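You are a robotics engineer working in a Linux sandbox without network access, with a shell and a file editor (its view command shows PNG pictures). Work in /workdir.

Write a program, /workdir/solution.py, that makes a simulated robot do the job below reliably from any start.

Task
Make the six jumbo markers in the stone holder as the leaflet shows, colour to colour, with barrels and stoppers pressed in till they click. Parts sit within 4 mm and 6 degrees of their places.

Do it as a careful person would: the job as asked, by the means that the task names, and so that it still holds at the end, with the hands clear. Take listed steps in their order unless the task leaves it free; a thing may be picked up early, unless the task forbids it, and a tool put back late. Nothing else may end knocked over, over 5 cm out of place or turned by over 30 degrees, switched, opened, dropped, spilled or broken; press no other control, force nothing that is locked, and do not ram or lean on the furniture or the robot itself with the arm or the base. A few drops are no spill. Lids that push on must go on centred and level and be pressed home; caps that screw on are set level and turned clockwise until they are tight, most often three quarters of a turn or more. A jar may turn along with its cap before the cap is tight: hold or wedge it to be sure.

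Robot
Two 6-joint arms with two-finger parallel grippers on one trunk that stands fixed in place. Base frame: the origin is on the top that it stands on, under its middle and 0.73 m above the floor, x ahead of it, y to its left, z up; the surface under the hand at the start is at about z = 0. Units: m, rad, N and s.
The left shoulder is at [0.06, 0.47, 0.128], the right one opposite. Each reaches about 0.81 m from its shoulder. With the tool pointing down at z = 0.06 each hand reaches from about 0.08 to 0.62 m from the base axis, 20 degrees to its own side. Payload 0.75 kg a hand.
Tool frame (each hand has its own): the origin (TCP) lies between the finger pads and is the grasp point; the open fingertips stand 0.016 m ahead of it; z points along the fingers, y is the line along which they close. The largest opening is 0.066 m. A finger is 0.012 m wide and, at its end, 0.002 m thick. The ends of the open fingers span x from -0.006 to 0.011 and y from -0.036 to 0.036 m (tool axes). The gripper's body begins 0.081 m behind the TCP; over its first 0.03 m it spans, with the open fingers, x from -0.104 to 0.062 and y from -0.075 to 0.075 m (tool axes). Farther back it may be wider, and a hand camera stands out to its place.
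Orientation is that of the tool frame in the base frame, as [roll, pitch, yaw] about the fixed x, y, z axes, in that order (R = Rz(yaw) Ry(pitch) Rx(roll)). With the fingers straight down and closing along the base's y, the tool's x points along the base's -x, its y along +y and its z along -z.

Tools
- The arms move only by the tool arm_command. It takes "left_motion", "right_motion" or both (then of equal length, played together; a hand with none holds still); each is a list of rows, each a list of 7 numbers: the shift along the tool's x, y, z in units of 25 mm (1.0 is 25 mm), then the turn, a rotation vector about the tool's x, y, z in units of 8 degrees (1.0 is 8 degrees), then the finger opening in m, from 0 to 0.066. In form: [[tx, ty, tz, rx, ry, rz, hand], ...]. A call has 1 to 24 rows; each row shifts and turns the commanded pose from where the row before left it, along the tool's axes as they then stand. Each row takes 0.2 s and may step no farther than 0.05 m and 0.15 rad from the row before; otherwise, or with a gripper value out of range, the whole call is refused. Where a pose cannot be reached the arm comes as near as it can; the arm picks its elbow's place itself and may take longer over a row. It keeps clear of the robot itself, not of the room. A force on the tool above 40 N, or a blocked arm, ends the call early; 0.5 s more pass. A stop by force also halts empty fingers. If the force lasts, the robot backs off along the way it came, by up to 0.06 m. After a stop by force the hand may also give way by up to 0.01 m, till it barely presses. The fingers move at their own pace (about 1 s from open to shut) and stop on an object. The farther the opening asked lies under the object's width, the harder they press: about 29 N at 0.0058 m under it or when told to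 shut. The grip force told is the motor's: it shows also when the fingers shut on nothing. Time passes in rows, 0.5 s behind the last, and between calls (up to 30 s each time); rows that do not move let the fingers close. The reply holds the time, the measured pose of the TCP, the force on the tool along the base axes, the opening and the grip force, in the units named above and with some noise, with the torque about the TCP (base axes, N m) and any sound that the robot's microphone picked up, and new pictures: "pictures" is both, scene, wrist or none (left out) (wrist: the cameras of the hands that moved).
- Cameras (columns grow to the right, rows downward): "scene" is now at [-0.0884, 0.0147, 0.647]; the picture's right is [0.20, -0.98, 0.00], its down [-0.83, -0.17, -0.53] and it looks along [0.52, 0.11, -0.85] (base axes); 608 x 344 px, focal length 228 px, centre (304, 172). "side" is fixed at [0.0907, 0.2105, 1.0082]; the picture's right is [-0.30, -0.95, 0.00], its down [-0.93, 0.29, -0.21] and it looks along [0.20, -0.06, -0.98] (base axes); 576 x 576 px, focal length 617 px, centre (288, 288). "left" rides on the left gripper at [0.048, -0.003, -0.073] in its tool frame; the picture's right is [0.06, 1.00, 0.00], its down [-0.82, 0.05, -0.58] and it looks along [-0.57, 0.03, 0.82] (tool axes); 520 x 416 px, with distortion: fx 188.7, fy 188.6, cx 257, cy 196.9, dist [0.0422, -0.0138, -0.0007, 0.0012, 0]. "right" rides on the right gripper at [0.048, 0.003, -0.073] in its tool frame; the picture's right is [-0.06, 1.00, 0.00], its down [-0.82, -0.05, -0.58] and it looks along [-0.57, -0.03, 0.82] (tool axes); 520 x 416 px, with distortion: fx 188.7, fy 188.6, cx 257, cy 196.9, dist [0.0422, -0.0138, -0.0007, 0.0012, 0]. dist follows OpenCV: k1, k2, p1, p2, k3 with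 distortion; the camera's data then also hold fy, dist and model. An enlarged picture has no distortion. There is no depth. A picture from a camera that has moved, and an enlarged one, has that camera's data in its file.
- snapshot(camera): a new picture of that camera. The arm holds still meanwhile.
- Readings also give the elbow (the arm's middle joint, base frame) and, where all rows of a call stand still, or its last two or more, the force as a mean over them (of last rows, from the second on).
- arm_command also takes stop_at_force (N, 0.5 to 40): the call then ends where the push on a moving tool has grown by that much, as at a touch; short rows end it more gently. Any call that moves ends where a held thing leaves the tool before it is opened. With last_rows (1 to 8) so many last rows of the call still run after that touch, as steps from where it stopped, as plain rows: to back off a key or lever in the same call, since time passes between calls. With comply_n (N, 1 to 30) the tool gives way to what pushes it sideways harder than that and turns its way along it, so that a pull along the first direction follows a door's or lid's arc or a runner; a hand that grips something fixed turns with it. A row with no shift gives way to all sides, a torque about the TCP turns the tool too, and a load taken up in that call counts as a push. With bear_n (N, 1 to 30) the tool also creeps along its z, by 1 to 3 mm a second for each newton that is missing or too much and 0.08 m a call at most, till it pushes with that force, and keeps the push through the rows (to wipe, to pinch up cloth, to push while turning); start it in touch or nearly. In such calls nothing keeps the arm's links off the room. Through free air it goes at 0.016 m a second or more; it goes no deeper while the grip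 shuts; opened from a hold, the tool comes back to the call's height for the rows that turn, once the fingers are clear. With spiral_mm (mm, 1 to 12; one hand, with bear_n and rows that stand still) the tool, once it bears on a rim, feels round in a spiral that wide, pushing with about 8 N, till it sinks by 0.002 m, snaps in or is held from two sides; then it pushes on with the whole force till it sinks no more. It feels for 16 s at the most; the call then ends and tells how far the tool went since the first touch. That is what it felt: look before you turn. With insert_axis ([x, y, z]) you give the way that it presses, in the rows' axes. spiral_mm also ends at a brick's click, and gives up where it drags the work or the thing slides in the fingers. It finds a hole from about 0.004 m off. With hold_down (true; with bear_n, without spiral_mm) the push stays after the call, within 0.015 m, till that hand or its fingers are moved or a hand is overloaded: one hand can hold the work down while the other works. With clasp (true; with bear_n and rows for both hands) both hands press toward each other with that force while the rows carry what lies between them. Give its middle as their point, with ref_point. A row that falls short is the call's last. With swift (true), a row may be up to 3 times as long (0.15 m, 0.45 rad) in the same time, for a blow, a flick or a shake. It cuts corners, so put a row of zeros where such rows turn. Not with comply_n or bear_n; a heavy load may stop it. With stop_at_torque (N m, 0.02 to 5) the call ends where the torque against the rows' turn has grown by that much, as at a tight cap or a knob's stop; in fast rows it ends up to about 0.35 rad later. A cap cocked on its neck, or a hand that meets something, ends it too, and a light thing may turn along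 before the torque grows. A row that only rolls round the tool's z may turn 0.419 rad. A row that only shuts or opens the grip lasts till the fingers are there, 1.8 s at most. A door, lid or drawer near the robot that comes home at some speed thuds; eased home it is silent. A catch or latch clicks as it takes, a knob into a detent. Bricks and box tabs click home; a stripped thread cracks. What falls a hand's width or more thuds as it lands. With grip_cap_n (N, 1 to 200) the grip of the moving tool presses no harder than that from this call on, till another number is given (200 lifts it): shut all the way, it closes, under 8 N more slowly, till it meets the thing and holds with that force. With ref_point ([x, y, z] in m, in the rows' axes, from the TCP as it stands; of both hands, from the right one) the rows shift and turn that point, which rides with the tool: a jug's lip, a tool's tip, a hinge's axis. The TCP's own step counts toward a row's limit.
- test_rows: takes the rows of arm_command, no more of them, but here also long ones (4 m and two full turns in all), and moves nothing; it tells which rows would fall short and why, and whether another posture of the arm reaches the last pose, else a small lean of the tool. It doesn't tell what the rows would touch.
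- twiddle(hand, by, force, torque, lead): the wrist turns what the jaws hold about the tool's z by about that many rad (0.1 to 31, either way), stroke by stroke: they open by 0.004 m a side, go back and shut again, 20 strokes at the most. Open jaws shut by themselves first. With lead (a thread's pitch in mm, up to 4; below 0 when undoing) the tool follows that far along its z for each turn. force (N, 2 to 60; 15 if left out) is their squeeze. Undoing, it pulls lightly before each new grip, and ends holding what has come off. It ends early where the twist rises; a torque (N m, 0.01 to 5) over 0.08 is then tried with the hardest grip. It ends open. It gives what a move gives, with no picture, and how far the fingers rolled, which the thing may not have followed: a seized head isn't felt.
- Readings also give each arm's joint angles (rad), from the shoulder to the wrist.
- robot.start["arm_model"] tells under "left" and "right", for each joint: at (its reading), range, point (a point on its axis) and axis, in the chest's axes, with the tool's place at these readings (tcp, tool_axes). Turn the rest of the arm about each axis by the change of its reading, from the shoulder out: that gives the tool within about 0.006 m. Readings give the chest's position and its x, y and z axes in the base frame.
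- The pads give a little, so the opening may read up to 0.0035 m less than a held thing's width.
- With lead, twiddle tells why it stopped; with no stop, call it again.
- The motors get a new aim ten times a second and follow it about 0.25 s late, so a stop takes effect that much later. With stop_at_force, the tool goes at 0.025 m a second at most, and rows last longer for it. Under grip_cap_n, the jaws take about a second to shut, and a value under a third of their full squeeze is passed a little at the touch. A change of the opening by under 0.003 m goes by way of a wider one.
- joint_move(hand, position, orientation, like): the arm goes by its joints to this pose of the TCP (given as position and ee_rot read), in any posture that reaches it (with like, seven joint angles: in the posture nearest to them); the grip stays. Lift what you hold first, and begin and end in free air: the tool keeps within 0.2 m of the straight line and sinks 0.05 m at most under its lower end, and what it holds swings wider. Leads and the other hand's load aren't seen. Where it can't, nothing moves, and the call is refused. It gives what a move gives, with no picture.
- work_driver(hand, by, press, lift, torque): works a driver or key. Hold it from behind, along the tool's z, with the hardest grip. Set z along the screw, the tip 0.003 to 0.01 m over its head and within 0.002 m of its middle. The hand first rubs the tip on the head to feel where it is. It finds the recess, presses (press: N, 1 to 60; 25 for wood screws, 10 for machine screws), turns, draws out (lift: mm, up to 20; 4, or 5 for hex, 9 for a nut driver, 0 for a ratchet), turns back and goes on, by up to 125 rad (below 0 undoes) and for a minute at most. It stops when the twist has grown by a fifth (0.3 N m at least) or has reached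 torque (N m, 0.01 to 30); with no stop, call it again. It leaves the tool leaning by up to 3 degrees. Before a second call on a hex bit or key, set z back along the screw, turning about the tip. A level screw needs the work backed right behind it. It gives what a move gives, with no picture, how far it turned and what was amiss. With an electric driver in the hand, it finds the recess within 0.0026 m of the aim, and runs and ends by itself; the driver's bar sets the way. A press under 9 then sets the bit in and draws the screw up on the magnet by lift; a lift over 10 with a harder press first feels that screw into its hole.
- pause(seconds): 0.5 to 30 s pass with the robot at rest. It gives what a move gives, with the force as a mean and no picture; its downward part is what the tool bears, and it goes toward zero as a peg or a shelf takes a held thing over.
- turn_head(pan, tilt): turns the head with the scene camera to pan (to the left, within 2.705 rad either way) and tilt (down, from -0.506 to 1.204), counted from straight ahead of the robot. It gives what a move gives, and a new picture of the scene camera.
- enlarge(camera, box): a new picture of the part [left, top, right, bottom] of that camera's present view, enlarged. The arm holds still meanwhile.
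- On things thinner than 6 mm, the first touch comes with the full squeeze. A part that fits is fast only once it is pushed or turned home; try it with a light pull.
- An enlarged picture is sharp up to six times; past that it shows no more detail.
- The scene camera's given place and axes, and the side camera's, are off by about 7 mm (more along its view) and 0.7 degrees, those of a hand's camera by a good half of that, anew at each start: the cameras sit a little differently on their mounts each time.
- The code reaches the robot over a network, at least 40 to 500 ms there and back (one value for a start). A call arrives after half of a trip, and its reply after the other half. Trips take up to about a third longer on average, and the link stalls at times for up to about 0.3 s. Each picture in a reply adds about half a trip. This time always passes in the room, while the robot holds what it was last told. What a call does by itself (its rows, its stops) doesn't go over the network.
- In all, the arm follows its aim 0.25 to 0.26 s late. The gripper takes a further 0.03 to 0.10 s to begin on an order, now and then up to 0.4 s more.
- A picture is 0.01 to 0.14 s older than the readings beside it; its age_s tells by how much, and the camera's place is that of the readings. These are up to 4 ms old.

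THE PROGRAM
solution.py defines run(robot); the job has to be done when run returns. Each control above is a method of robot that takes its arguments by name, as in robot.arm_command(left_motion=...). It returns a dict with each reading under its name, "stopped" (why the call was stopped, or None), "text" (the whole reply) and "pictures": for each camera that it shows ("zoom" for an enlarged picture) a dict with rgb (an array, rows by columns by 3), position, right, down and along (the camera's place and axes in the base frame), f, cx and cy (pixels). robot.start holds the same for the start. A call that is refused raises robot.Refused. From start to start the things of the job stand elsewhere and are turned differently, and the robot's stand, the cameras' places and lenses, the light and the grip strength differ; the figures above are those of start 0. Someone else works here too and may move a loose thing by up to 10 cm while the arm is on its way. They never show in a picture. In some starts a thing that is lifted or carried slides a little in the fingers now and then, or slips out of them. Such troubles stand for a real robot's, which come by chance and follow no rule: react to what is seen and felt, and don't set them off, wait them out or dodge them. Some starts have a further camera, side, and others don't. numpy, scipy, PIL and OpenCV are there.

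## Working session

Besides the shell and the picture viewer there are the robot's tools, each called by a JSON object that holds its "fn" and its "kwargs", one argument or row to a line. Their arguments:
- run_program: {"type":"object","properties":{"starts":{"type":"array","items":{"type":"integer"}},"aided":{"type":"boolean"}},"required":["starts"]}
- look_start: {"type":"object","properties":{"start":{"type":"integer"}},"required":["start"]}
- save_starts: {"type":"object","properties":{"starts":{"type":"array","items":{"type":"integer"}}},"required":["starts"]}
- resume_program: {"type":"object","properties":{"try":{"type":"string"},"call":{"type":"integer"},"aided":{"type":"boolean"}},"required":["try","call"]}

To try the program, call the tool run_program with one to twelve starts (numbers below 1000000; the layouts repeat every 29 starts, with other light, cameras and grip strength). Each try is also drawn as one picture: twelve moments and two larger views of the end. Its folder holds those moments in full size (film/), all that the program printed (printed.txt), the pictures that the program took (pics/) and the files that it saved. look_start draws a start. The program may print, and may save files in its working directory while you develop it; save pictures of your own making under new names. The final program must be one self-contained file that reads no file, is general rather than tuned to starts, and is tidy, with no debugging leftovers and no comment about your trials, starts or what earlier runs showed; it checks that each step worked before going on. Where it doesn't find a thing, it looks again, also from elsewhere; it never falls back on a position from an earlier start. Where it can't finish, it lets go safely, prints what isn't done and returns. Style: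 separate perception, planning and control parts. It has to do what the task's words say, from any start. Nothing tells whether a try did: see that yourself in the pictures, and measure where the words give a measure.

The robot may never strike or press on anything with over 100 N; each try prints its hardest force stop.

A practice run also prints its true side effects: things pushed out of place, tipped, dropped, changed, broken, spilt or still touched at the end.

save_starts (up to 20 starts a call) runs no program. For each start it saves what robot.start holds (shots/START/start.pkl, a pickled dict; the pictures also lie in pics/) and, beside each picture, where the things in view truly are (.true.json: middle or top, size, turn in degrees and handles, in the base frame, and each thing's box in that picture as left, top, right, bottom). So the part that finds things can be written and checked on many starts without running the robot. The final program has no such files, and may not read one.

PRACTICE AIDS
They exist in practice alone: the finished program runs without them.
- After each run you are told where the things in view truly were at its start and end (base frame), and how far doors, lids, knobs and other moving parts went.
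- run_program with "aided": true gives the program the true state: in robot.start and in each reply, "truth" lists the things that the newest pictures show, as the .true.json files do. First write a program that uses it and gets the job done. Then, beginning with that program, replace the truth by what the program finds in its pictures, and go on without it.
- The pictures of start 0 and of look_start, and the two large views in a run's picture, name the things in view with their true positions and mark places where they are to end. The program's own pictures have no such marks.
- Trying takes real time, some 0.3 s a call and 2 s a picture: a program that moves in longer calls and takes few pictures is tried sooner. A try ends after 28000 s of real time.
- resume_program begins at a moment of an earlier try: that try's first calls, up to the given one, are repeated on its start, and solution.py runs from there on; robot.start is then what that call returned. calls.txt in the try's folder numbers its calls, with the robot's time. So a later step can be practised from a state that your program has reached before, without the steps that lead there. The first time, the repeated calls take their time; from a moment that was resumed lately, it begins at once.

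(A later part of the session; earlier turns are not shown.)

```bash
cd /workdir; cat src/f_arm.py src/g_hand.py
```

```text
# ======================================================================================
# Control: one arm
# ======================================================================================

FULLY_OPEN = 0.066
TOUCH = 6.0  # N: a growth of the force that the joints' friction does not explain


def line(a, b, stride):
    """Poses from a (left out) to b, no farther apart than one row may step."""
    rotation = rotvec_of(b.R @ a.R.T)
    count = int(max(1, np.ceil(norm(b.p - a.p) / stride), np.ceil(norm(rotation) / 0.14)))
    return [Pose(a.p + share * (b.p - a.p), turn(share * rotation) @ a.R) for share in np.arange(1, count + 1) / count]


class Arm:
    """Moves one arm and keeps its readings."""

    def __init__(self, robot, side):
        self.robot, self.side = robot, side
        chest = Pose(robot.start["chest position"], np.transpose(robot.start["chest axes"]))
        self.linkage = Linkage(chest(np.array(robot.start["arm_model"][side]["point"][1])))
        self.clicks = 0       # those that were heard, less those that were heard to come undone
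        self.read(robot.start)
        self.aim = self.tool  # where the rows have left the commanded pose
        self.asked_opening = FULLY_OPEN
        self.drag = 3.0       # the upward force that friction shows on the way down

    def read(self, reply):
        self.tool = Pose(reply[f"{self.side}_position"],
                         Rotation.from_euler("xyz", reply[f"{self.side}_ee_rot"]).as_matrix())
        self.force = np.array(reply[f"{self.side}_ft_force"])
        self.opening = reply[f"{self.side}_grip_width"]
        self.clicks += reply["text"].count("snap") - reply["text"].count("pop")

    @property
    def grip(self):
        return self.linkage.grip(self.tool)

    @property
    def push(self):
        """How hard the hand presses down on something."""
        return self.force[2] - self.drag

    def command(self, *aims, stride=0.045):
        """Lead the commanded pose through these tool poses."""
        rows = []
        for aim in aims:
            for pose in line(self.aim, aim, stride):
                step = self.aim.inverse() @ pose
                rows.append(np.r_[step.p / 0.025, rotvec_of(step.R) / np.radians(8), self.asked_opening].tolist())
                self.aim = pose
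        for first in range(0, len(rows), 24):
            reply = self.robot.arm_command(**{f"{self.side}_motion": rows[first:first + 24]})
            self.read(reply)
            trace(self, rows, reply)  # DEV
            if reply["stopped"] or "out of reach" in reply["text"]:
                self.aim = self.tool
                raise Trouble(f"the {self.side} arm stopped: {reply['stopped'] or 'out of reach'}")

    def shift(self, by, stride=0.045):
        self.command(self.aim.shifted(by), stride=stride)

    def set_opening(self, opening):
        if opening != self.asked_opening:
            self.asked_opening = float(min(opening, FULLY_OPEN))
            self.command(self.aim)

    def nudge(self, by, twist, about):
        """Shift the commanded pose, and turn it about this point of the grip's frame."""
        self.command(self.aim.turned(turn(twist), self.tool(about)).shifted(by))

    def lead(self):
        """How the commanded pose lies from the measured one."""
        return self.tool.inverse() @ self.aim

    def relax(self, lead):
        """Gently stop pressing, so that the hand does not jump when the fingers open: go back to the lead before the touch."""
        self.command(self.tool @ lead, stride=0.004)

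    def follow(self, legs):
        """Go along a route, coming to rest after each leg so that no corner is cut."""
        for leg in legs:
            tools = self.linkage.tool(leg)
            self.command(*(tools[i] for i in range(1, len(tools.p))))

    def lower(self, goal, point, tolerance):
        """Bring the grip down to its goal pose, steering so that this point of its frame comes out right.

        The joints' friction keeps the path straight only while they turn one way, so a miss is
        mended by rising and coming down again.
        """
        for attempt in range(4):
            forces = []
            for _ in range(16):
                miss = goal(point) - self.grip(point)
                sideways, height = miss * LEVEL, -miss[2]
                if height < 0.0012:
                    break
                twist = rotvec_of(goal.R @ self.grip.R.T)
                gain = 0.5 if norm(sideways) < 0.001 else 0.9
                self.nudge(gain * sideways - np.clip(0.55 * height, 0.002, 0.02) * UP,
                           twist * (height > 0.012 and norm(twist) > 0.012), point)
                if self.push > TOUCH:
                    raise Trouble(f"the {self.side} hand met something on its way down")
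                forces.append(self.force[2])
            if len(forces) > 2:
                self.drag = max(np.median(forces[-3:]), 2.0)
            note("  lowered", attempt, miss * 1000)  # DEV
            if norm(sideways) < tolerance * (1 + 0.25 * attempt) or attempt == 3:
                return
            self.shift(0.024 * UP + 0.5 * sideways)

    def touch_down(self, farthest, step, force):
        """Go down in steps till the hand presses with this force, then stop pressing."""
        lead = self.lead()
        for _ in range(round(farthest / step)):
            if self.push > force:
                break
            lead = self.lead() if self.push < 1.0 else lead
            self.shift(-step * UP)
        self.relax(lead)

    def draw_up(self, height):
        """Rise on a straight line. As the joints' friction changes sides, the hand would swing toward the shoulder."""
        start = self.tool.p
        self.shift(0.003 * unit((start - self.linkage.shoulder) * LEVEL) + 0.014 * UP)
        for _ in range(8):
            if self.tool.p[2] > start[2] + height:
                break
            self.shift(0.7 * (start - self.tool.p) * LEVEL + 0.012 * UP)


# ======================================================================================
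# Control: taking and setting parts by sight and feel
# ======================================================================================

NEAR = 0.008          # the gap at the last look
HARDEST_PRESS = 22.0  # N
TEST_PULL = 5.0       # N, too little to undo a click
# How far a hand may be from where it is thought to be: at first, after a move across the table, and after a look.
UNSURE, FORETOLD, SEEN = 0.04, 0.016, 0.006


class Replan(Exception):
    """A close look or a touch shows that the plan for this move has to be made anew."""


class Hand:
    """An arm with its camera and the part that it holds."""

    def __init__(self, arm, eye, planner):
        self.arm, self.eye, self.planner, self.world = arm, eye, planner, planner.world
        self.side = arm.side
        self.held = self.in_hand = None
        self.parked = self.calibrated = False
        self.oriented = False  # whether the last block that it looked for was in its place
        self.doubt = UNSURE

    # ---------------------------------------------------------------- moving about

    def hull(self):
        hull = gripper_hull(max(self.arm.opening, self.arm.asked_opening))
        return np.vstack([hull, part_hull(self.held.shape, self.in_hand)]) if self.held else hull

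    def go(self, grip):
        self.parked = False
        self.arm.follow(self.planner.route(self.side, self.arm.grip, grip, self.hull()))

    def go_near(self, grip):
        self.arm.linkage.expect(grip)
        self.doubt = FORETOLD if self.oriented else UNSURE
        self.go(self.planner.vantage(self.side, grip, self.hull()))

    def park(self, ahead=0.335):
        """Wait at the arm's own side, out of the way of the other arm and of the head's view."""
        if not self.parked:
            if not self.holding() and self.arm.asked_opening == 0.0:
                self.arm.set_opening(self.arm.opening + 0.012)
            self.go_near(Pose((ahead, self.arm.linkage.shoulder[1], 0.25), attitude([np.sin(0.5), 0.0, -np.cos(0.5)])))
            self.parked = True

    def holding(self):
        """Whether the fingers still have the held part between them."""
        if self.held and self.arm.opening < 2 * self.held.shape.radius - 0.006:
            self.held.lose(self.arm.grip.p)
            self.held = None
        return self.held is not None

    def check_hold(self):
        part = self.held
        if not self.holding():
            raise Trouble(f"the {part.name} has left the {self.side} hand")

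    # ---------------------------------------------------------------- looking

    def calibrate(self):
        """Find the camera's place by the fingertips, against another background if they do not show well."""
        for ahead in (0.335, 0.27, 0.4):
            if self.calibrated or self.held:
                return
            self.parked &= ahead == 0.335
            self.park(ahead)
            self.arm.set_opening(FULLY_OPEN)
            self.calibrated = self.eye.calibrate(self.arm.grip, self.arm.opening)

    def look(self, block, settled=False, but=None):
        """Take a picture, measure the held part in it, and set the arm's readings right by a block if that shows."""
        look = self.eye.look(self.world, self.arm.grip, self.arm.opening)
        dump_look(self, look, block, self.doubt, settled)  # DEV
        if self.held:
            self.check_hold()
            in_hand = look.measure_held(self.held, self.in_hand, settled)
            if in_hand is None:
                raise Replan
            self.in_hand = in_hand
        if block and look.locate(block, self.doubt, but):
            self.arm.linkage.correct(self.arm.tool, look.grip, look.located)
            self.oriented, self.doubt = True, SEEN
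            note("  offset", self.side, self.arm.linkage.offset * 1000, np.degrees(rotvec_of(self.arm.linkage.grip_in_tool.R)))  # DEV
        elif block and look.should_show(block):
            self.oriented = False
            raise Trouble(f"the {block.name} is not where it was")
        return look

    def look_from(self, spot, distance):
        """A look down at a spot with open fingers."""
        self.arm.asked_opening = FULLY_OPEN
        self.go_near(self.planner.pointing_at(self.side, spot, distance, 0.2))
        return self.look(self.world.block_beside(spot))

    def refind(self, part, first=False):
        """Bring a part's pose up to date with a look; a loose one is sought farther if need be."""
        in_hole = part.block or self.world.in_seat(part)
        look = self.look(part.block or self.world.block_beside(part.pose.p))
        pose = None if first and not in_hole else look.measure(part, self.doubt)
        if not pose and not in_hole:
            pose = look.search(part, part.pose.p)
        if not pose:
            part.doubt_place()
            raise Trouble(f"the {part.name} is not where it was")
        error = (part.pose(part.shape.tip / 2) - pose(part.shape.tip / 2)) * LEVEL
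        if not look.located and norm(error) < self.doubt:  # the part is then the best landmark for what stands beside it
            self.arm.linkage.offset += error
            self.doubt, pose = SEEN, pose.shifted(error)
        part.put(pose, part.block, part.hole)

    # ---------------------------------------------------------------- taking

    def take(self, part, grip):
        """Take a part by this grip pose and draw it out of its hole."""
        arm, shape, planned = self.arm, part.shape, part.pose
        lift = clearing_lift(shape, planned, grip.inverse() @ planned)

        def goal(gap=-lift):
            pose = part.pose
            if angle_between(pose.axis, planned.axis) > 0.25 or norm(pose.p - planned.p) > 0.025:
                raise Replan
            swing = np.eye(3) if part.upright else turn_onto(planned.axis, pose.axis)
            return grip.turned(swing, planned.p).shifted(pose.p - planned.p + (lift + gap) * UP)

        if not (self.oriented or part.block):
            self.look_from(self.world.block_beside(planned.p, np.inf).pose.p, 0.2)
        arm.asked_opening = working_opening(shape)
        self.go_near(goal(HOVER))
        self.refind(part, first=True)
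        self.go(goal(HOVER - 0.006))
        self.refind(part)
        if not (part.block or self.world.in_seat(part)):
            (grip, room), planned = self.planner.eased(self.side, part, goal()), part.pose
            if room < least_room(part) - 0.001:
                raise Replan
        arm.lower(goal(NEAR - 0.006), PINCH, 0.003)
        self.refind(part)
        arm.lower(goal(), PINCH, 0.0025)
        arm.set_opening(0.0)
        if abs(arm.opening - 2 * shape.radius + 0.0015) > 0.003:
            arm.set_opening(working_opening(shape))
            raise Trouble(f"the fingers did not close on the {part.name}")
        found = arm.grip.inverse() @ part.pose
        self.held, self.in_hand = part, Pose(found.p * (1, 0, 1), attitude(unit(found.axis * (1, 0, 1))))
        note("  took", part.name, found.p * 1000, np.degrees(slant_of(found)), found.axis)  # DEV
        in_seat, by_block = self.world.in_seat(part), self.world.block_beside(part.pose.p, 0.03)
        part.put(None)
        if by_block:
            self.draw_out(self.world.final_seat(part) if in_seat else None)

    def draw_out(self, seat):
        """Draw the held part out of its hole. A stopper that proves to be fast in its barrel is left there."""
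        if seat and seat.host and self.held.shape is STOPPER and self.is_fast():
            self.arm.touch_down(0.045, 0.004, 0.6 * HARDEST_PRESS)
            self.settle_in(seat)
        else:
            self.arm.draw_up(0.033)

    def is_fast(self):
        """Try with a light pull whether the held part has snapped in."""
        height = self.arm.tool.p[2]
        for _ in range(12):
            self.arm.shift(0.003 * UP)
            if self.arm.tool.p[2] > height + 0.003:
                break
            if -self.arm.force[2] > self.arm.drag + TEST_PULL:
                return True
        return False

    # ---------------------------------------------------------------- setting

    def put(self, grip, seat):
        """Set the held part into a seat, with the hand turned about as in this grip pose."""
        arm, part = self.arm, self.held

        def goal(gap):
            pose = self.world.final_seat(part).pose if seat.host else seat.pose
            swing = turn_onto(grip.R @ self.in_hand.axis, pose.axis)
            if norm(rotvec_of(swing)) > 0.2:
                raise Replan
            R = swing @ grip.R
            return Pose(pose.p - R @ self.in_hand.p + (seat.depth + gap) * (pose.axis if seat.depth else UP), R)

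        def sight(settled=False):
            look = self.look(seat.block, settled)
            if look.located and seat.host and seat.host.shape is BARREL:
                seat.host.put(look.measure(seat.host, 0.003) or seat.host.pose, seat.block, seat.hole)

        self.go_near(goal(HOVER).shifted(-0.05 * grip.axis * LEVEL))  # from farther back, more of the block shows
        self.look(seat.block)
        self.go(goal(HOVER))
        sight()
        if not seat.depth:
            arm.lower(goal(0.012), PINCH, 0.004)
            arm.touch_down(0.03, 0.002, 2.5)
            return self.settle_in(seat)
        if self.doubt > SEEN:
            raise Replan
        arm.lower(goal(NEAR), self.in_hand(part.shape.tip), 0.002)
        sight(settled=True)
        arm.lower(goal(0.0015), self.in_hand(part.shape.tip), 0.0008 if part.shape is STOPPER else 0.0015)
        start = goal(0.0) @ self.in_hand
        if self.click_in(start, seat) if part.shape.clicks and seat.host else self.insert(start, seat):
            self.settle_in(seat)
        else:
            self.draw_out(seat)

    def insert(self, start, seat, to_click=False):
        """Lead the held part down from the mouth of its hole, where it has the start pose; whether it arrives.

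        The soft joints give way under the push, which each step makes up for.
        """
        arm, shape, clicks = self.arm, self.held.shape, self.arm.clicks
        pinch, lead, facing = -pinch_of(self.in_hand) * UP, arm.lead(), arm.grip.R
        for _ in range(40):
            self.check_hold()
            pose = arm.grip @ self.in_hand
            depth = (start.p - pose.p) @ start.axis
            note("  depth", round(depth * 1000, 1), "push", round(arm.push, 1), "tip", (pose(shape.tip) - start(shape.tip)) * 1000, "top", (pose.p - start.p) * 1000)  # DEV
            allowed = HARDEST_PRESS if to_click and depth > 0.5 * seat.depth else TOUCH
            if arm.clicks > clicks or arm.push > allowed or depth > seat.depth + (0.008 if to_click else -0.003):
                break
            steered = shape.tip + (pinch - shape.tip) * np.clip(depth / 0.015, 0.0, 1.0)
            sideways = (start(steered - depth * UP) - pose(steered)) * LEVEL
            step, pressing = 0.003 if shape is STOPPER or depth < 0.002 else 0.005, arm.push > 2.5
            arm.nudge((0.9 if pressing else 0.5) * sideways - step * start.axis,
                      0.8 * pressing * rotvec_of(facing @ arm.grip.R.T), PINCH)
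        arrived = arm.clicks > clicks if to_click else depth > seat.depth - 0.003
        arm.relax(lead)
        return arrived

    def click_in(self, start, seat):
        """Press the held part in till it clicks, and again if that comes undone as the hand relaxes or opens."""
        arm, clicks = self.arm, self.arm.clicks
        for _ in range(4):
            if not self.insert(start, seat, to_click=True):
                break
            if arm.clicks > clicks:
                arm.set_opening(working_opening(self.held.shape))
            if arm.clicks > clicks:
                return True
            arm.set_opening(0.0)
        return False

    def release(self, lift):
        """Open the fingers and rise."""
        shape, self.held = self.held.shape, None
        self.arm.set_opening(working_opening(shape))
        self.arm.shift(lift * UP)

    def settle_in(self, seat):
        """Let go of the held part in its seat, rise and see that it is there."""
        part, shape, host, clicks = self.held, self.held.shape, seat.host, self.arm.clicks
        self.check_hold()
        part.fitted = host is not None
        if host and shape is not CORE:
            part.put(host.pose.shifted((FITTED_TOP[shape] - FITTED_TOP[host.shape]) * host.pose.axis), seat.block, seat.hole)
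        elif seat.block and not host:
            part.stand_in(seat.block, seat.hole, RACKED_TOP[shape])
        elif not host:
            part.put(seat.pose)
        self.release(clearing_lift(shape, seat.pose, self.in_hand) + 0.03)
        if not host:
            return
        look = self.look(seat.block, but=part)
        topmost = host if shape is CORE else part
        pose = look.measure(topmost, SEEN)
        if self.arm.clicks < clicks or not pose or (shape is CORE and not look.shows_bore(host)):
            part.lose(seat.pose.p)
            raise Trouble(f"the {part.name} does not show in its place")
        topmost.put(pose, seat.block, seat.hole)
        note("  SEATED", part.name, topmost.local.p * 1000, topmost.local.axis)  # DEV

    def lay_down(self):
        """Set the held part on the table by feel alone."""
        part = self.held
        spot = min(self.planner.free_spots(part), key=lambda spot: norm(spot - self.arm.linkage.shoulder),
                   default=self.arm.grip.p * LEVEL)
        self.go_near(self.planner.pointing_at(self.side, spot + (part.shape.length + 0.02) * UP, 0.0, 0.6))
        self.arm.touch_down(self.arm.grip.p[2] + 0.01, 0.005, 3.0)
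        part.lose(spot)
        self.release(0.06)
```

```bash
cd /workdir; cat src/h_job.py
```

```text
# ======================================================================================
# Control: the whole job
# ======================================================================================

MOVES_PER_PART = 8


class Job:
    def __init__(self, robot):
        self.robot, self.world = robot, World()
        arms = [Arm(robot, side) for side in ("left", "right")]
        self.planner = Planner(self.world, {arm.side: arm.linkage for arm in arms})
        self.hands = {arm.side: Hand(arm, Eye(robot, arm.side), self.planner) for arm in arms}
        self.surveyed = False  # whether the last survey can still be trusted

    def survey(self):
        for hand in sorted(self.hands.values(), key=lambda hand: hand.parked):
            hand.park()
            hand.calibrate()
        view = overview(self.robot)
        dump_survey(self, view)  # DEV
        Survey(self.world, view, view.stated).update([hand.held for hand in self.hands.values() if hand.holding()])
        self.surveyed = True

    def use(self, side):
        for hand in self.hands.values():
            if hand.side != side:
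                hand.park()
        return self.hands[side]

    def seek(self, part):
        """Look with the hands' cameras for a part that the head does not see: in its marker, then all over the table."""
        host = self.world.host(part)
        note("SEEK", part.name, part.last_seen)  # DEV
        look = self.use(self.planner.nearer_side(host.pose.p)).look_from(host.pose.p, part.shape.length / 2 + 0.03)
        if not look.shows_bore(host):
            part.put(look.search_seat(part))
        elif part.shape is CORE:
            part.fitted = look.shows_core(host)
        for tried, spot in enumerate(self.planner.search_spots(part)):
            if part.fitted or part.local:
                break
            look = self.use(self.planner.nearer_side(spot)).look_from(spot, 0.18)
            part.put(look.search(part, None if tried else spot))
        return part.fitted or part.local is not None

    def carry(self, hand, seat):
        """Bring the held part into a seat, or if that fails, set it down somewhere."""
        part, shunned = hand.held, []
        for attempt in range(7):
            move = self.planner.plan_held(hand.side, part, hand.in_hand, [seat], shunned) if seat and attempt < 4 else None
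            if not move:
                for seats in self.planner.interim_seats(part):
                    move = move or self.planner.plan_held(hand.side, part, hand.in_hand, seats, shunned)
            if not move:
                break
            note("PUT", part.name, hand.side, round(move.cost, 1), "final" if move.seat.host else move.seat.pose.p)  # DEV
            with suppress(Replan):
                hand.put(move.grip, move.seat)
            if not hand.held:
                return
            note("REPLAN put")  # DEV
            shunned += [move.grip] * (attempt > 0)
        hand.lay_down()
        self.surveyed = False

    def fit(self, part):
        """Bring one part into its marker, looking anew at the whole table after anything untoward."""
        shunned = {side: [] for side in self.hands}
        for _ in range(MOVES_PER_PART):
            taking = None
            try:
                if not self.surveyed:
                    self.survey()
                hand = next((hand for hand in self.hands.values() if hand.holding()), None)
                if not (hand or part.local or part.fitted or self.seek(part)):
                    print(f"the {part.name} is nowhere in sight")
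                    self.surveyed = False
                    return
                if part.fitted:
                    return
                seat = self.world.final_seat(part)
                if not hand:
                    taking = self.planner.plan(part, shunned)
                    if not taking:
                        print(f"there is no way to take the {part.name} where it seems to be; looking again")
                        note("NOWAY", part.name, part.pose.p, part.pose.axis)  # DEV
                        self.surveyed = not part.block  # a loose part is then sought from close by
                        part.doubt_place()
                        continue
                    note("TAKE", part.name, taking.side, round(taking.cost, 1), part.pose.p, part.pose.axis)  # DEV
                    hand, seat = self.use(taking.side), taking.seat
                    hand.take(part, taking.grip)
                    taking = None
                if hand.held:
                    self.carry(hand, seat)
            except Replan:
                note("REPLAN take")  # DEV
            except (Trouble, ValueError, self.robot.Refused) as trouble:
                note("TROUBLE", trouble, "" if isinstance(trouble, Trouble) else traceback.format_exc())  # DEV
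                print(f"{trouble}; looking again")
                dev_limit()  # DEV
                self.surveyed = False
                if taking:
                    shunned[taking.side].append(taking.grip)
        self.clear_hands()

    def clear_hands(self):
        """Set down what is still held, and take both hands away from the work."""
        for hand in sorted(self.hands.values(), key=lambda hand: hand.parked):
            for attempt in range(3):
                with suppress(Trouble):
                    if hand.holding():
                        self.carry(hand, None) if attempt == 0 else hand.lay_down()
                    hand.park()

    def work(self):
        for shape in (BARREL, CORE, STOPPER):
            self.surveyed = False
            for colour in 2 * list(range(6)):  # a part that has failed gets a second turn
                part = self.world.parts[shape, colour]
                if self.world.is_due(part):
                    self.fit(part)
        self.clear_hands()


def run(robot):
    robot = watched(robot)  # DEV
    job = Job(robot)
    try:
        job.work()
    finally:
        saveall()  # DEV
        missing = [part.name for part in job.world.parts.values() if not part.fitted]
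        print("Not fitted: " + ", ".join(missing) if missing else "All six markers are made.")
```

```bash
cd /workdir; cat src/a_geom.py src/b_model.py
```

```text
"""Make six jumbo markers in the stone holder: all barrels, then the ink cores, then the stoppers.

Perception finds the things with the head's camera and measures them closely with the hands' cameras.
Planning chooses the arm, the grasp and the way. Control moves the arms and checks each step.
"""
from contextlib import suppress
from dataclasses import dataclass

import cv2
import numpy as np
from scipy.optimize import linear_sum_assignment
from scipy.spatial.transform import Rotation

# ======================================================================================
# Geometry
# ======================================================================================

UP = np.array([0.0, 0.0, 1.0])
LEVEL = np.array([1.0, 1.0, 0.0])
norm = np.linalg.norm


def unit(v):
    return v / np.maximum(norm(v, axis=-1, keepdims=True), 1e-12)


def turn(rotvec):
    """The rotation matrix of a rotation vector, or of each of many."""
    return Rotation.from_rotvec(rotvec).as_matrix()


def rotvec_of(matrix):
    return Rotation.from_matrix(matrix).as_rotvec()


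def angle_between(a, b):
    return np.arctan2(norm(np.cross(a, b)), a @ b)


def turn_onto(a, b):
    """The smallest rotation that takes direction a to direction b."""
    return turn(unit(np.cross(a, b)) * angle_between(a, b))


def attitude(axis):
    """A rotation with this z axis and a level y axis."""
    heading, tilt = np.arctan2(axis[1], axis[0]), np.arctan2(norm(axis[:2]), axis[2])
    return Rotation.from_euler("ZY", [heading, tilt]).as_matrix()


def lattice(*spans_and_steps):
    """Grid points about the origin, with a (span, step) for each dimension."""
    axes = [np.arange(-round(span / step), round(span / step) + 1) * step for span, step in spans_and_steps]
    return np.stack(np.meshgrid(*axes, indexing="ij"), -1).reshape(-1, len(axes))


class Pose:
    """A rigid transform, or a stack of them: position p and rotation R."""

    def __init__(self, p=(0.0, 0.0, 0.0), R=None):
        self.p = np.array(p, float)
        self.R = np.eye(3) if R is None else np.array(R, float)

    def __matmul__(self, other):
        return Pose(self(other.p), self.R @ other.R)

    def __call__(self, points):
        return np.einsum("...ij,...j->...i", self.R, points) + self.p

    def __getitem__(self, which):
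        return Pose(self.p[which], self.R[which])

    def inverse(self):
        back = Pose(R=self.R.swapaxes(-1, -2))
        return Pose(-back(self.p), back.R)

    def shifted(self, shift):
        p = self.p + shift
        return Pose(p, np.broadcast_to(self.R, p.shape + (3,)))

    def turned(self, R, about):
        return Pose(about + R @ (self.p - about), R @ self.R)

    @property
    def axis(self):
        return self.R[..., 2]

    @property
    def yaw(self):
        return np.arctan2(self.R[1, 0], self.R[0, 0])


def on_table(x, y, yaw=0.0):
    return Pose((x, y, 0.0), turn(UP * yaw))


# ======================================================================================
# The things of the job
# ======================================================================================

COLOURS = ("red", "orange", "yellow", "green", "blue", "purple")
DARK, PALE = 6, 7  # kinds of outline beside the six paints: darker inside, greyer inside
OWN = -1           # stands for the paint of the part itself

MIDDLE = np.array([0.25, 0.0, 0.0])        # of the table between the arms
TIP = 0.016                                # how far the fingertips stand ahead of the grip's origin
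PINCH = np.array([0.0, 0.0, TIP - 0.004])  # where the pads meet a part's axis, in the grip's frame


class Trouble(Exception):
    """A step did not go as planned."""


@dataclass(frozen=True)
class Piece:
    """A convex solid of revolution: (radius, height) corners from the top down."""
    corners: tuple
    look: int = OWN
    ends: tuple = (True, True)  # whether its top and bottom rims show as outlines


@dataclass(frozen=True)
class Shape:
    """A part's form and how it is handled. Heights are counted from its top."""
    name: str
    length: float
    radius: float
    pieces: tuple
    bore: float = 0.0
    pinches: tuple = (0.0,)  # how far under its top the fingers may take it, the best first
    entry: float = 0.0       # how deep its tip is led into the part below
    clicks: bool = False

    @property
    def tip(self):
        return -self.length * UP


CAP = Shape("cap", 0.012, 0.0119, (Piece(((0.0119, 0.0), (0.0119, -0.012))),), bore=0.0069)
BARREL = Shape("barrel", 0.130, 0.0095, (
    Piece(((0.0095, 0.0), (0.0095, -0.100))),
    Piece(((0.0061, -0.100), (0.0061, -0.112), (0.0035, -0.123)), PALE, (False, False))),
    bore=0.0069, pinches=(0.016, 0.055), entry=0.030, clicks=True)
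CORE = Shape("ink core", 0.085, 0.006, (
    Piece(((0.0045, 0.0), (0.0059, -0.0016), (0.0059, -0.022))),
    Piece(((0.0061, -0.022), (0.0061, -0.063)), PALE, (False, True)),
    Piece(((0.0059, -0.063), (0.0059, -0.0834), (0.0045, -0.085)))),
    pinches=(0.016, 0.034), entry=0.036)
STOPPER = Shape("stopper", 0.021, 0.0095, (
    Piece(((0.008, 0.0), (0.0095, -0.0015), (0.0095, -0.012))),
    Piece(((0.0064, -0.012), (0.0064, -0.0196), (0.0053, -0.021)), OWN, (False, True))),
    pinches=(0.005,), entry=0.009, clicks=True)

GOES_INTO = {BARREL: CAP, CORE: BARREL, STOPPER: BARREL}
FITTED_TOP = {CAP: 0.041, BARREL: 0.141, CORE: 0.130, STOPPER: 0.153}
RACKED_TOP = {BARREL: 0.136, CORE: 0.089}
FOOT = 0.015  # a part leans about a point so deep in its hole


@dataclass(eq=False)
class Block:
    """The holder or a rack: a box on the table with a grid of holes in its top."""
    name: str
    size: tuple
    holes: np.ndarray
    hole_radius: float
    rim: float   # the height at which its parts come out of their holes
    play: float  # how far they tend to lean
    pose: Pose = None

    def hole(self, index, height=None):
        return self.pose(np.r_[self.holes[index], self.size[2] if height is None else height])

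    def covers(self, points, margin=0.0):
        return (abs(self.pose.inverse()(points)[..., :2]) < np.array(self.size[:2]) / 2 + margin).all(-1)

    def leaning(self, points):
        """How points on its parts move when each of them leans, about x and then about y."""
        levers = points[:, None] - self.pose(np.c_[self.holes, np.full(len(self.holes), self.rim - FOOT)])
        levers *= ((norm(levers * LEVEL, axis=2) < 0.016) & (levers[..., 2] > FOOT + 0.0005))[..., None]
        return self.play * np.hstack([np.cross(axis, levers) for axis in np.eye(3)[:2]]).swapaxes(1, 2)


@dataclass(eq=False)
class Part:
    """A cap, barrel, core or stopper. Its pose is that of its top, with z up along it."""
    shape: Shape
    colour: int
    block: Block = None   # the block that it stands in; without one, local is in the world's frame
    hole: int = None
    local: Pose = None    # None while it is held, is inside its barrel or has not been found
    fitted: bool = False
    not_at: tuple = ()    # spots where it was thought to be and could not be had
    last_seen: tuple = tuple(MIDDLE)

    @property
    def name(self):
        return f"{COLOURS[self.colour]} {self.shape.name}"

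    @property
    def pose(self):
        return self.block.pose @ self.local if self.block else self.local

    @property
    def upright(self):
        return abs(self.pose.axis[2]) > 0.9

    def put(self, pose, block=None, hole=None):
        self.block, self.hole = block, hole
        self.local = block.pose.inverse() @ pose if block else pose

    def lose(self, spot):
        self.put(None)
        self.fitted, self.last_seen = False, spot

    def doubt_place(self):
        middle = self.pose(self.shape.tip / 2)
        self.not_at += (middle,)
        self.lose(middle)

    def stand_in(self, block, hole, top):
        self.block, self.hole, self.local = block, hole, Pose(np.r_[block.holes[hole], top])


@dataclass
class Seat:
    """A place to set a part: its pose when the fingers let go, and how deep it is then in a hole."""
    pose: Pose
    depth: float = 0.0
    block: Block = None
    hole: int = None
    host: Part = None     # the cap or barrel that it goes into


def grid(columns, rows, pitch):
    return np.array([((i - (columns - 1) / 2) * pitch, (j - (rows - 1) / 2) * pitch)
                     for j in range(rows) for i in range(columns)])


def resting(shape, spot, axis):
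    """The pose of a part that stands or lies with its middle over this spot of a level surface."""
    height = shape.length / 2 if abs(axis[2]) > 0.5 else shape.radius
    return Pose(spot + height * UP + shape.length / 2 * axis, attitude(axis))


def level_directions(count):
    angles = np.arange(count) * 2 * np.pi / count
    return np.c_[np.cos(angles), np.sin(angles), np.zeros(count)]


class World:
    """What is known of where everything is, in the frame in which the head's camera sees it."""

    def __init__(self):
        self.holder = Block("holder", (0.27, 0.08, 0.029), grid(6, 1, 0.042), 0.0, FITTED_TOP[CAP], 0.015)
        self.racks = {CORE: Block("core rack", (0.150, 0.196, 0.026), grid(3, 4, 0.048), 0.0074, 0.026, 0.015),
                      BARREL: Block("barrel rack", (0.150, 0.100, 0.036), grid(3, 2, 0.048), 0.0074, 0.036, 0.006)}
        self.parts = {(shape, colour): Part(shape, colour, fitted=shape is CAP)
                      for shape in (CAP, BARREL, CORE, STOPPER) for colour in range(6)}
        self.leaflet = None                 # the two ends of its foot
        self.bare_spots = np.zeros((0, 3))  # where the table shows with nothing on it

    def blocks(self):
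        return [block for block in (self.holder, *self.racks.values()) if block.pose]

    def located(self):
        return [part for part in self.parts.values() if part.local]

    def block_beside(self, spot, within=0.06):
        return min((block for block in self.blocks() if block.covers(spot, within)),
                   key=lambda block: norm(spot - block.pose.p), default=None)

    def with_parts(self, block):
        return [block] + [part for part in self.located() if part.block is block]

    def free_holes(self, block):
        taken = {part.hole for part in self.located() if part.block is block}
        return [i for i in range(len(block.holes)) if i not in taken]

    def behind_leaflet(self, points):
        if self.leaflet is None:
            return np.zeros(points.shape[:-1], bool)
        left, right = self.leaflet
        along = (points - right) @ (left - right) / norm(left - right) ** 2
        return (abs(along - 0.5) < 0.53) & ((points - right) @ unit(np.cross(left - right, UP)) > 0.02)

    def host(self, part):
        return self.parts[GOES_INTO[part.shape], part.colour]

    def is_due(self, part):
        """Whether a part has yet to be fitted and all before it in its marker has been."""
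        before = self.parts[CORE, part.colour] if part.shape is STOPPER else self.host(part)
        return before.fitted and not part.fitted

    def in_seat(self, part):
        """Whether a part stands with its tip in its own cap or barrel."""
        tip = part.pose(part.shape.tip) - self.host(part).pose.p
        return part.upright and norm(tip * LEVEL) < 0.007 and -part.shape.entry - 0.005 < tip[2] < 0.002

    def final_seat(self, part):
        host, shape = self.host(part), part.shape
        return Seat(host.pose.shifted((shape.length - shape.entry) * host.pose.axis),
                    shape.entry, self.holder, part.colour, host)

    def rack_seats(self, part):
        rack = self.racks.get(part.shape)
        if not rack or not rack.pose:
            return []
        top = RACKED_TOP[part.shape] + 0.003
        return [Seat(Pose(rack.hole(i, top)), rack.size[2] + part.shape.length - top, rack, i)
                for i in self.free_holes(rack)]
```

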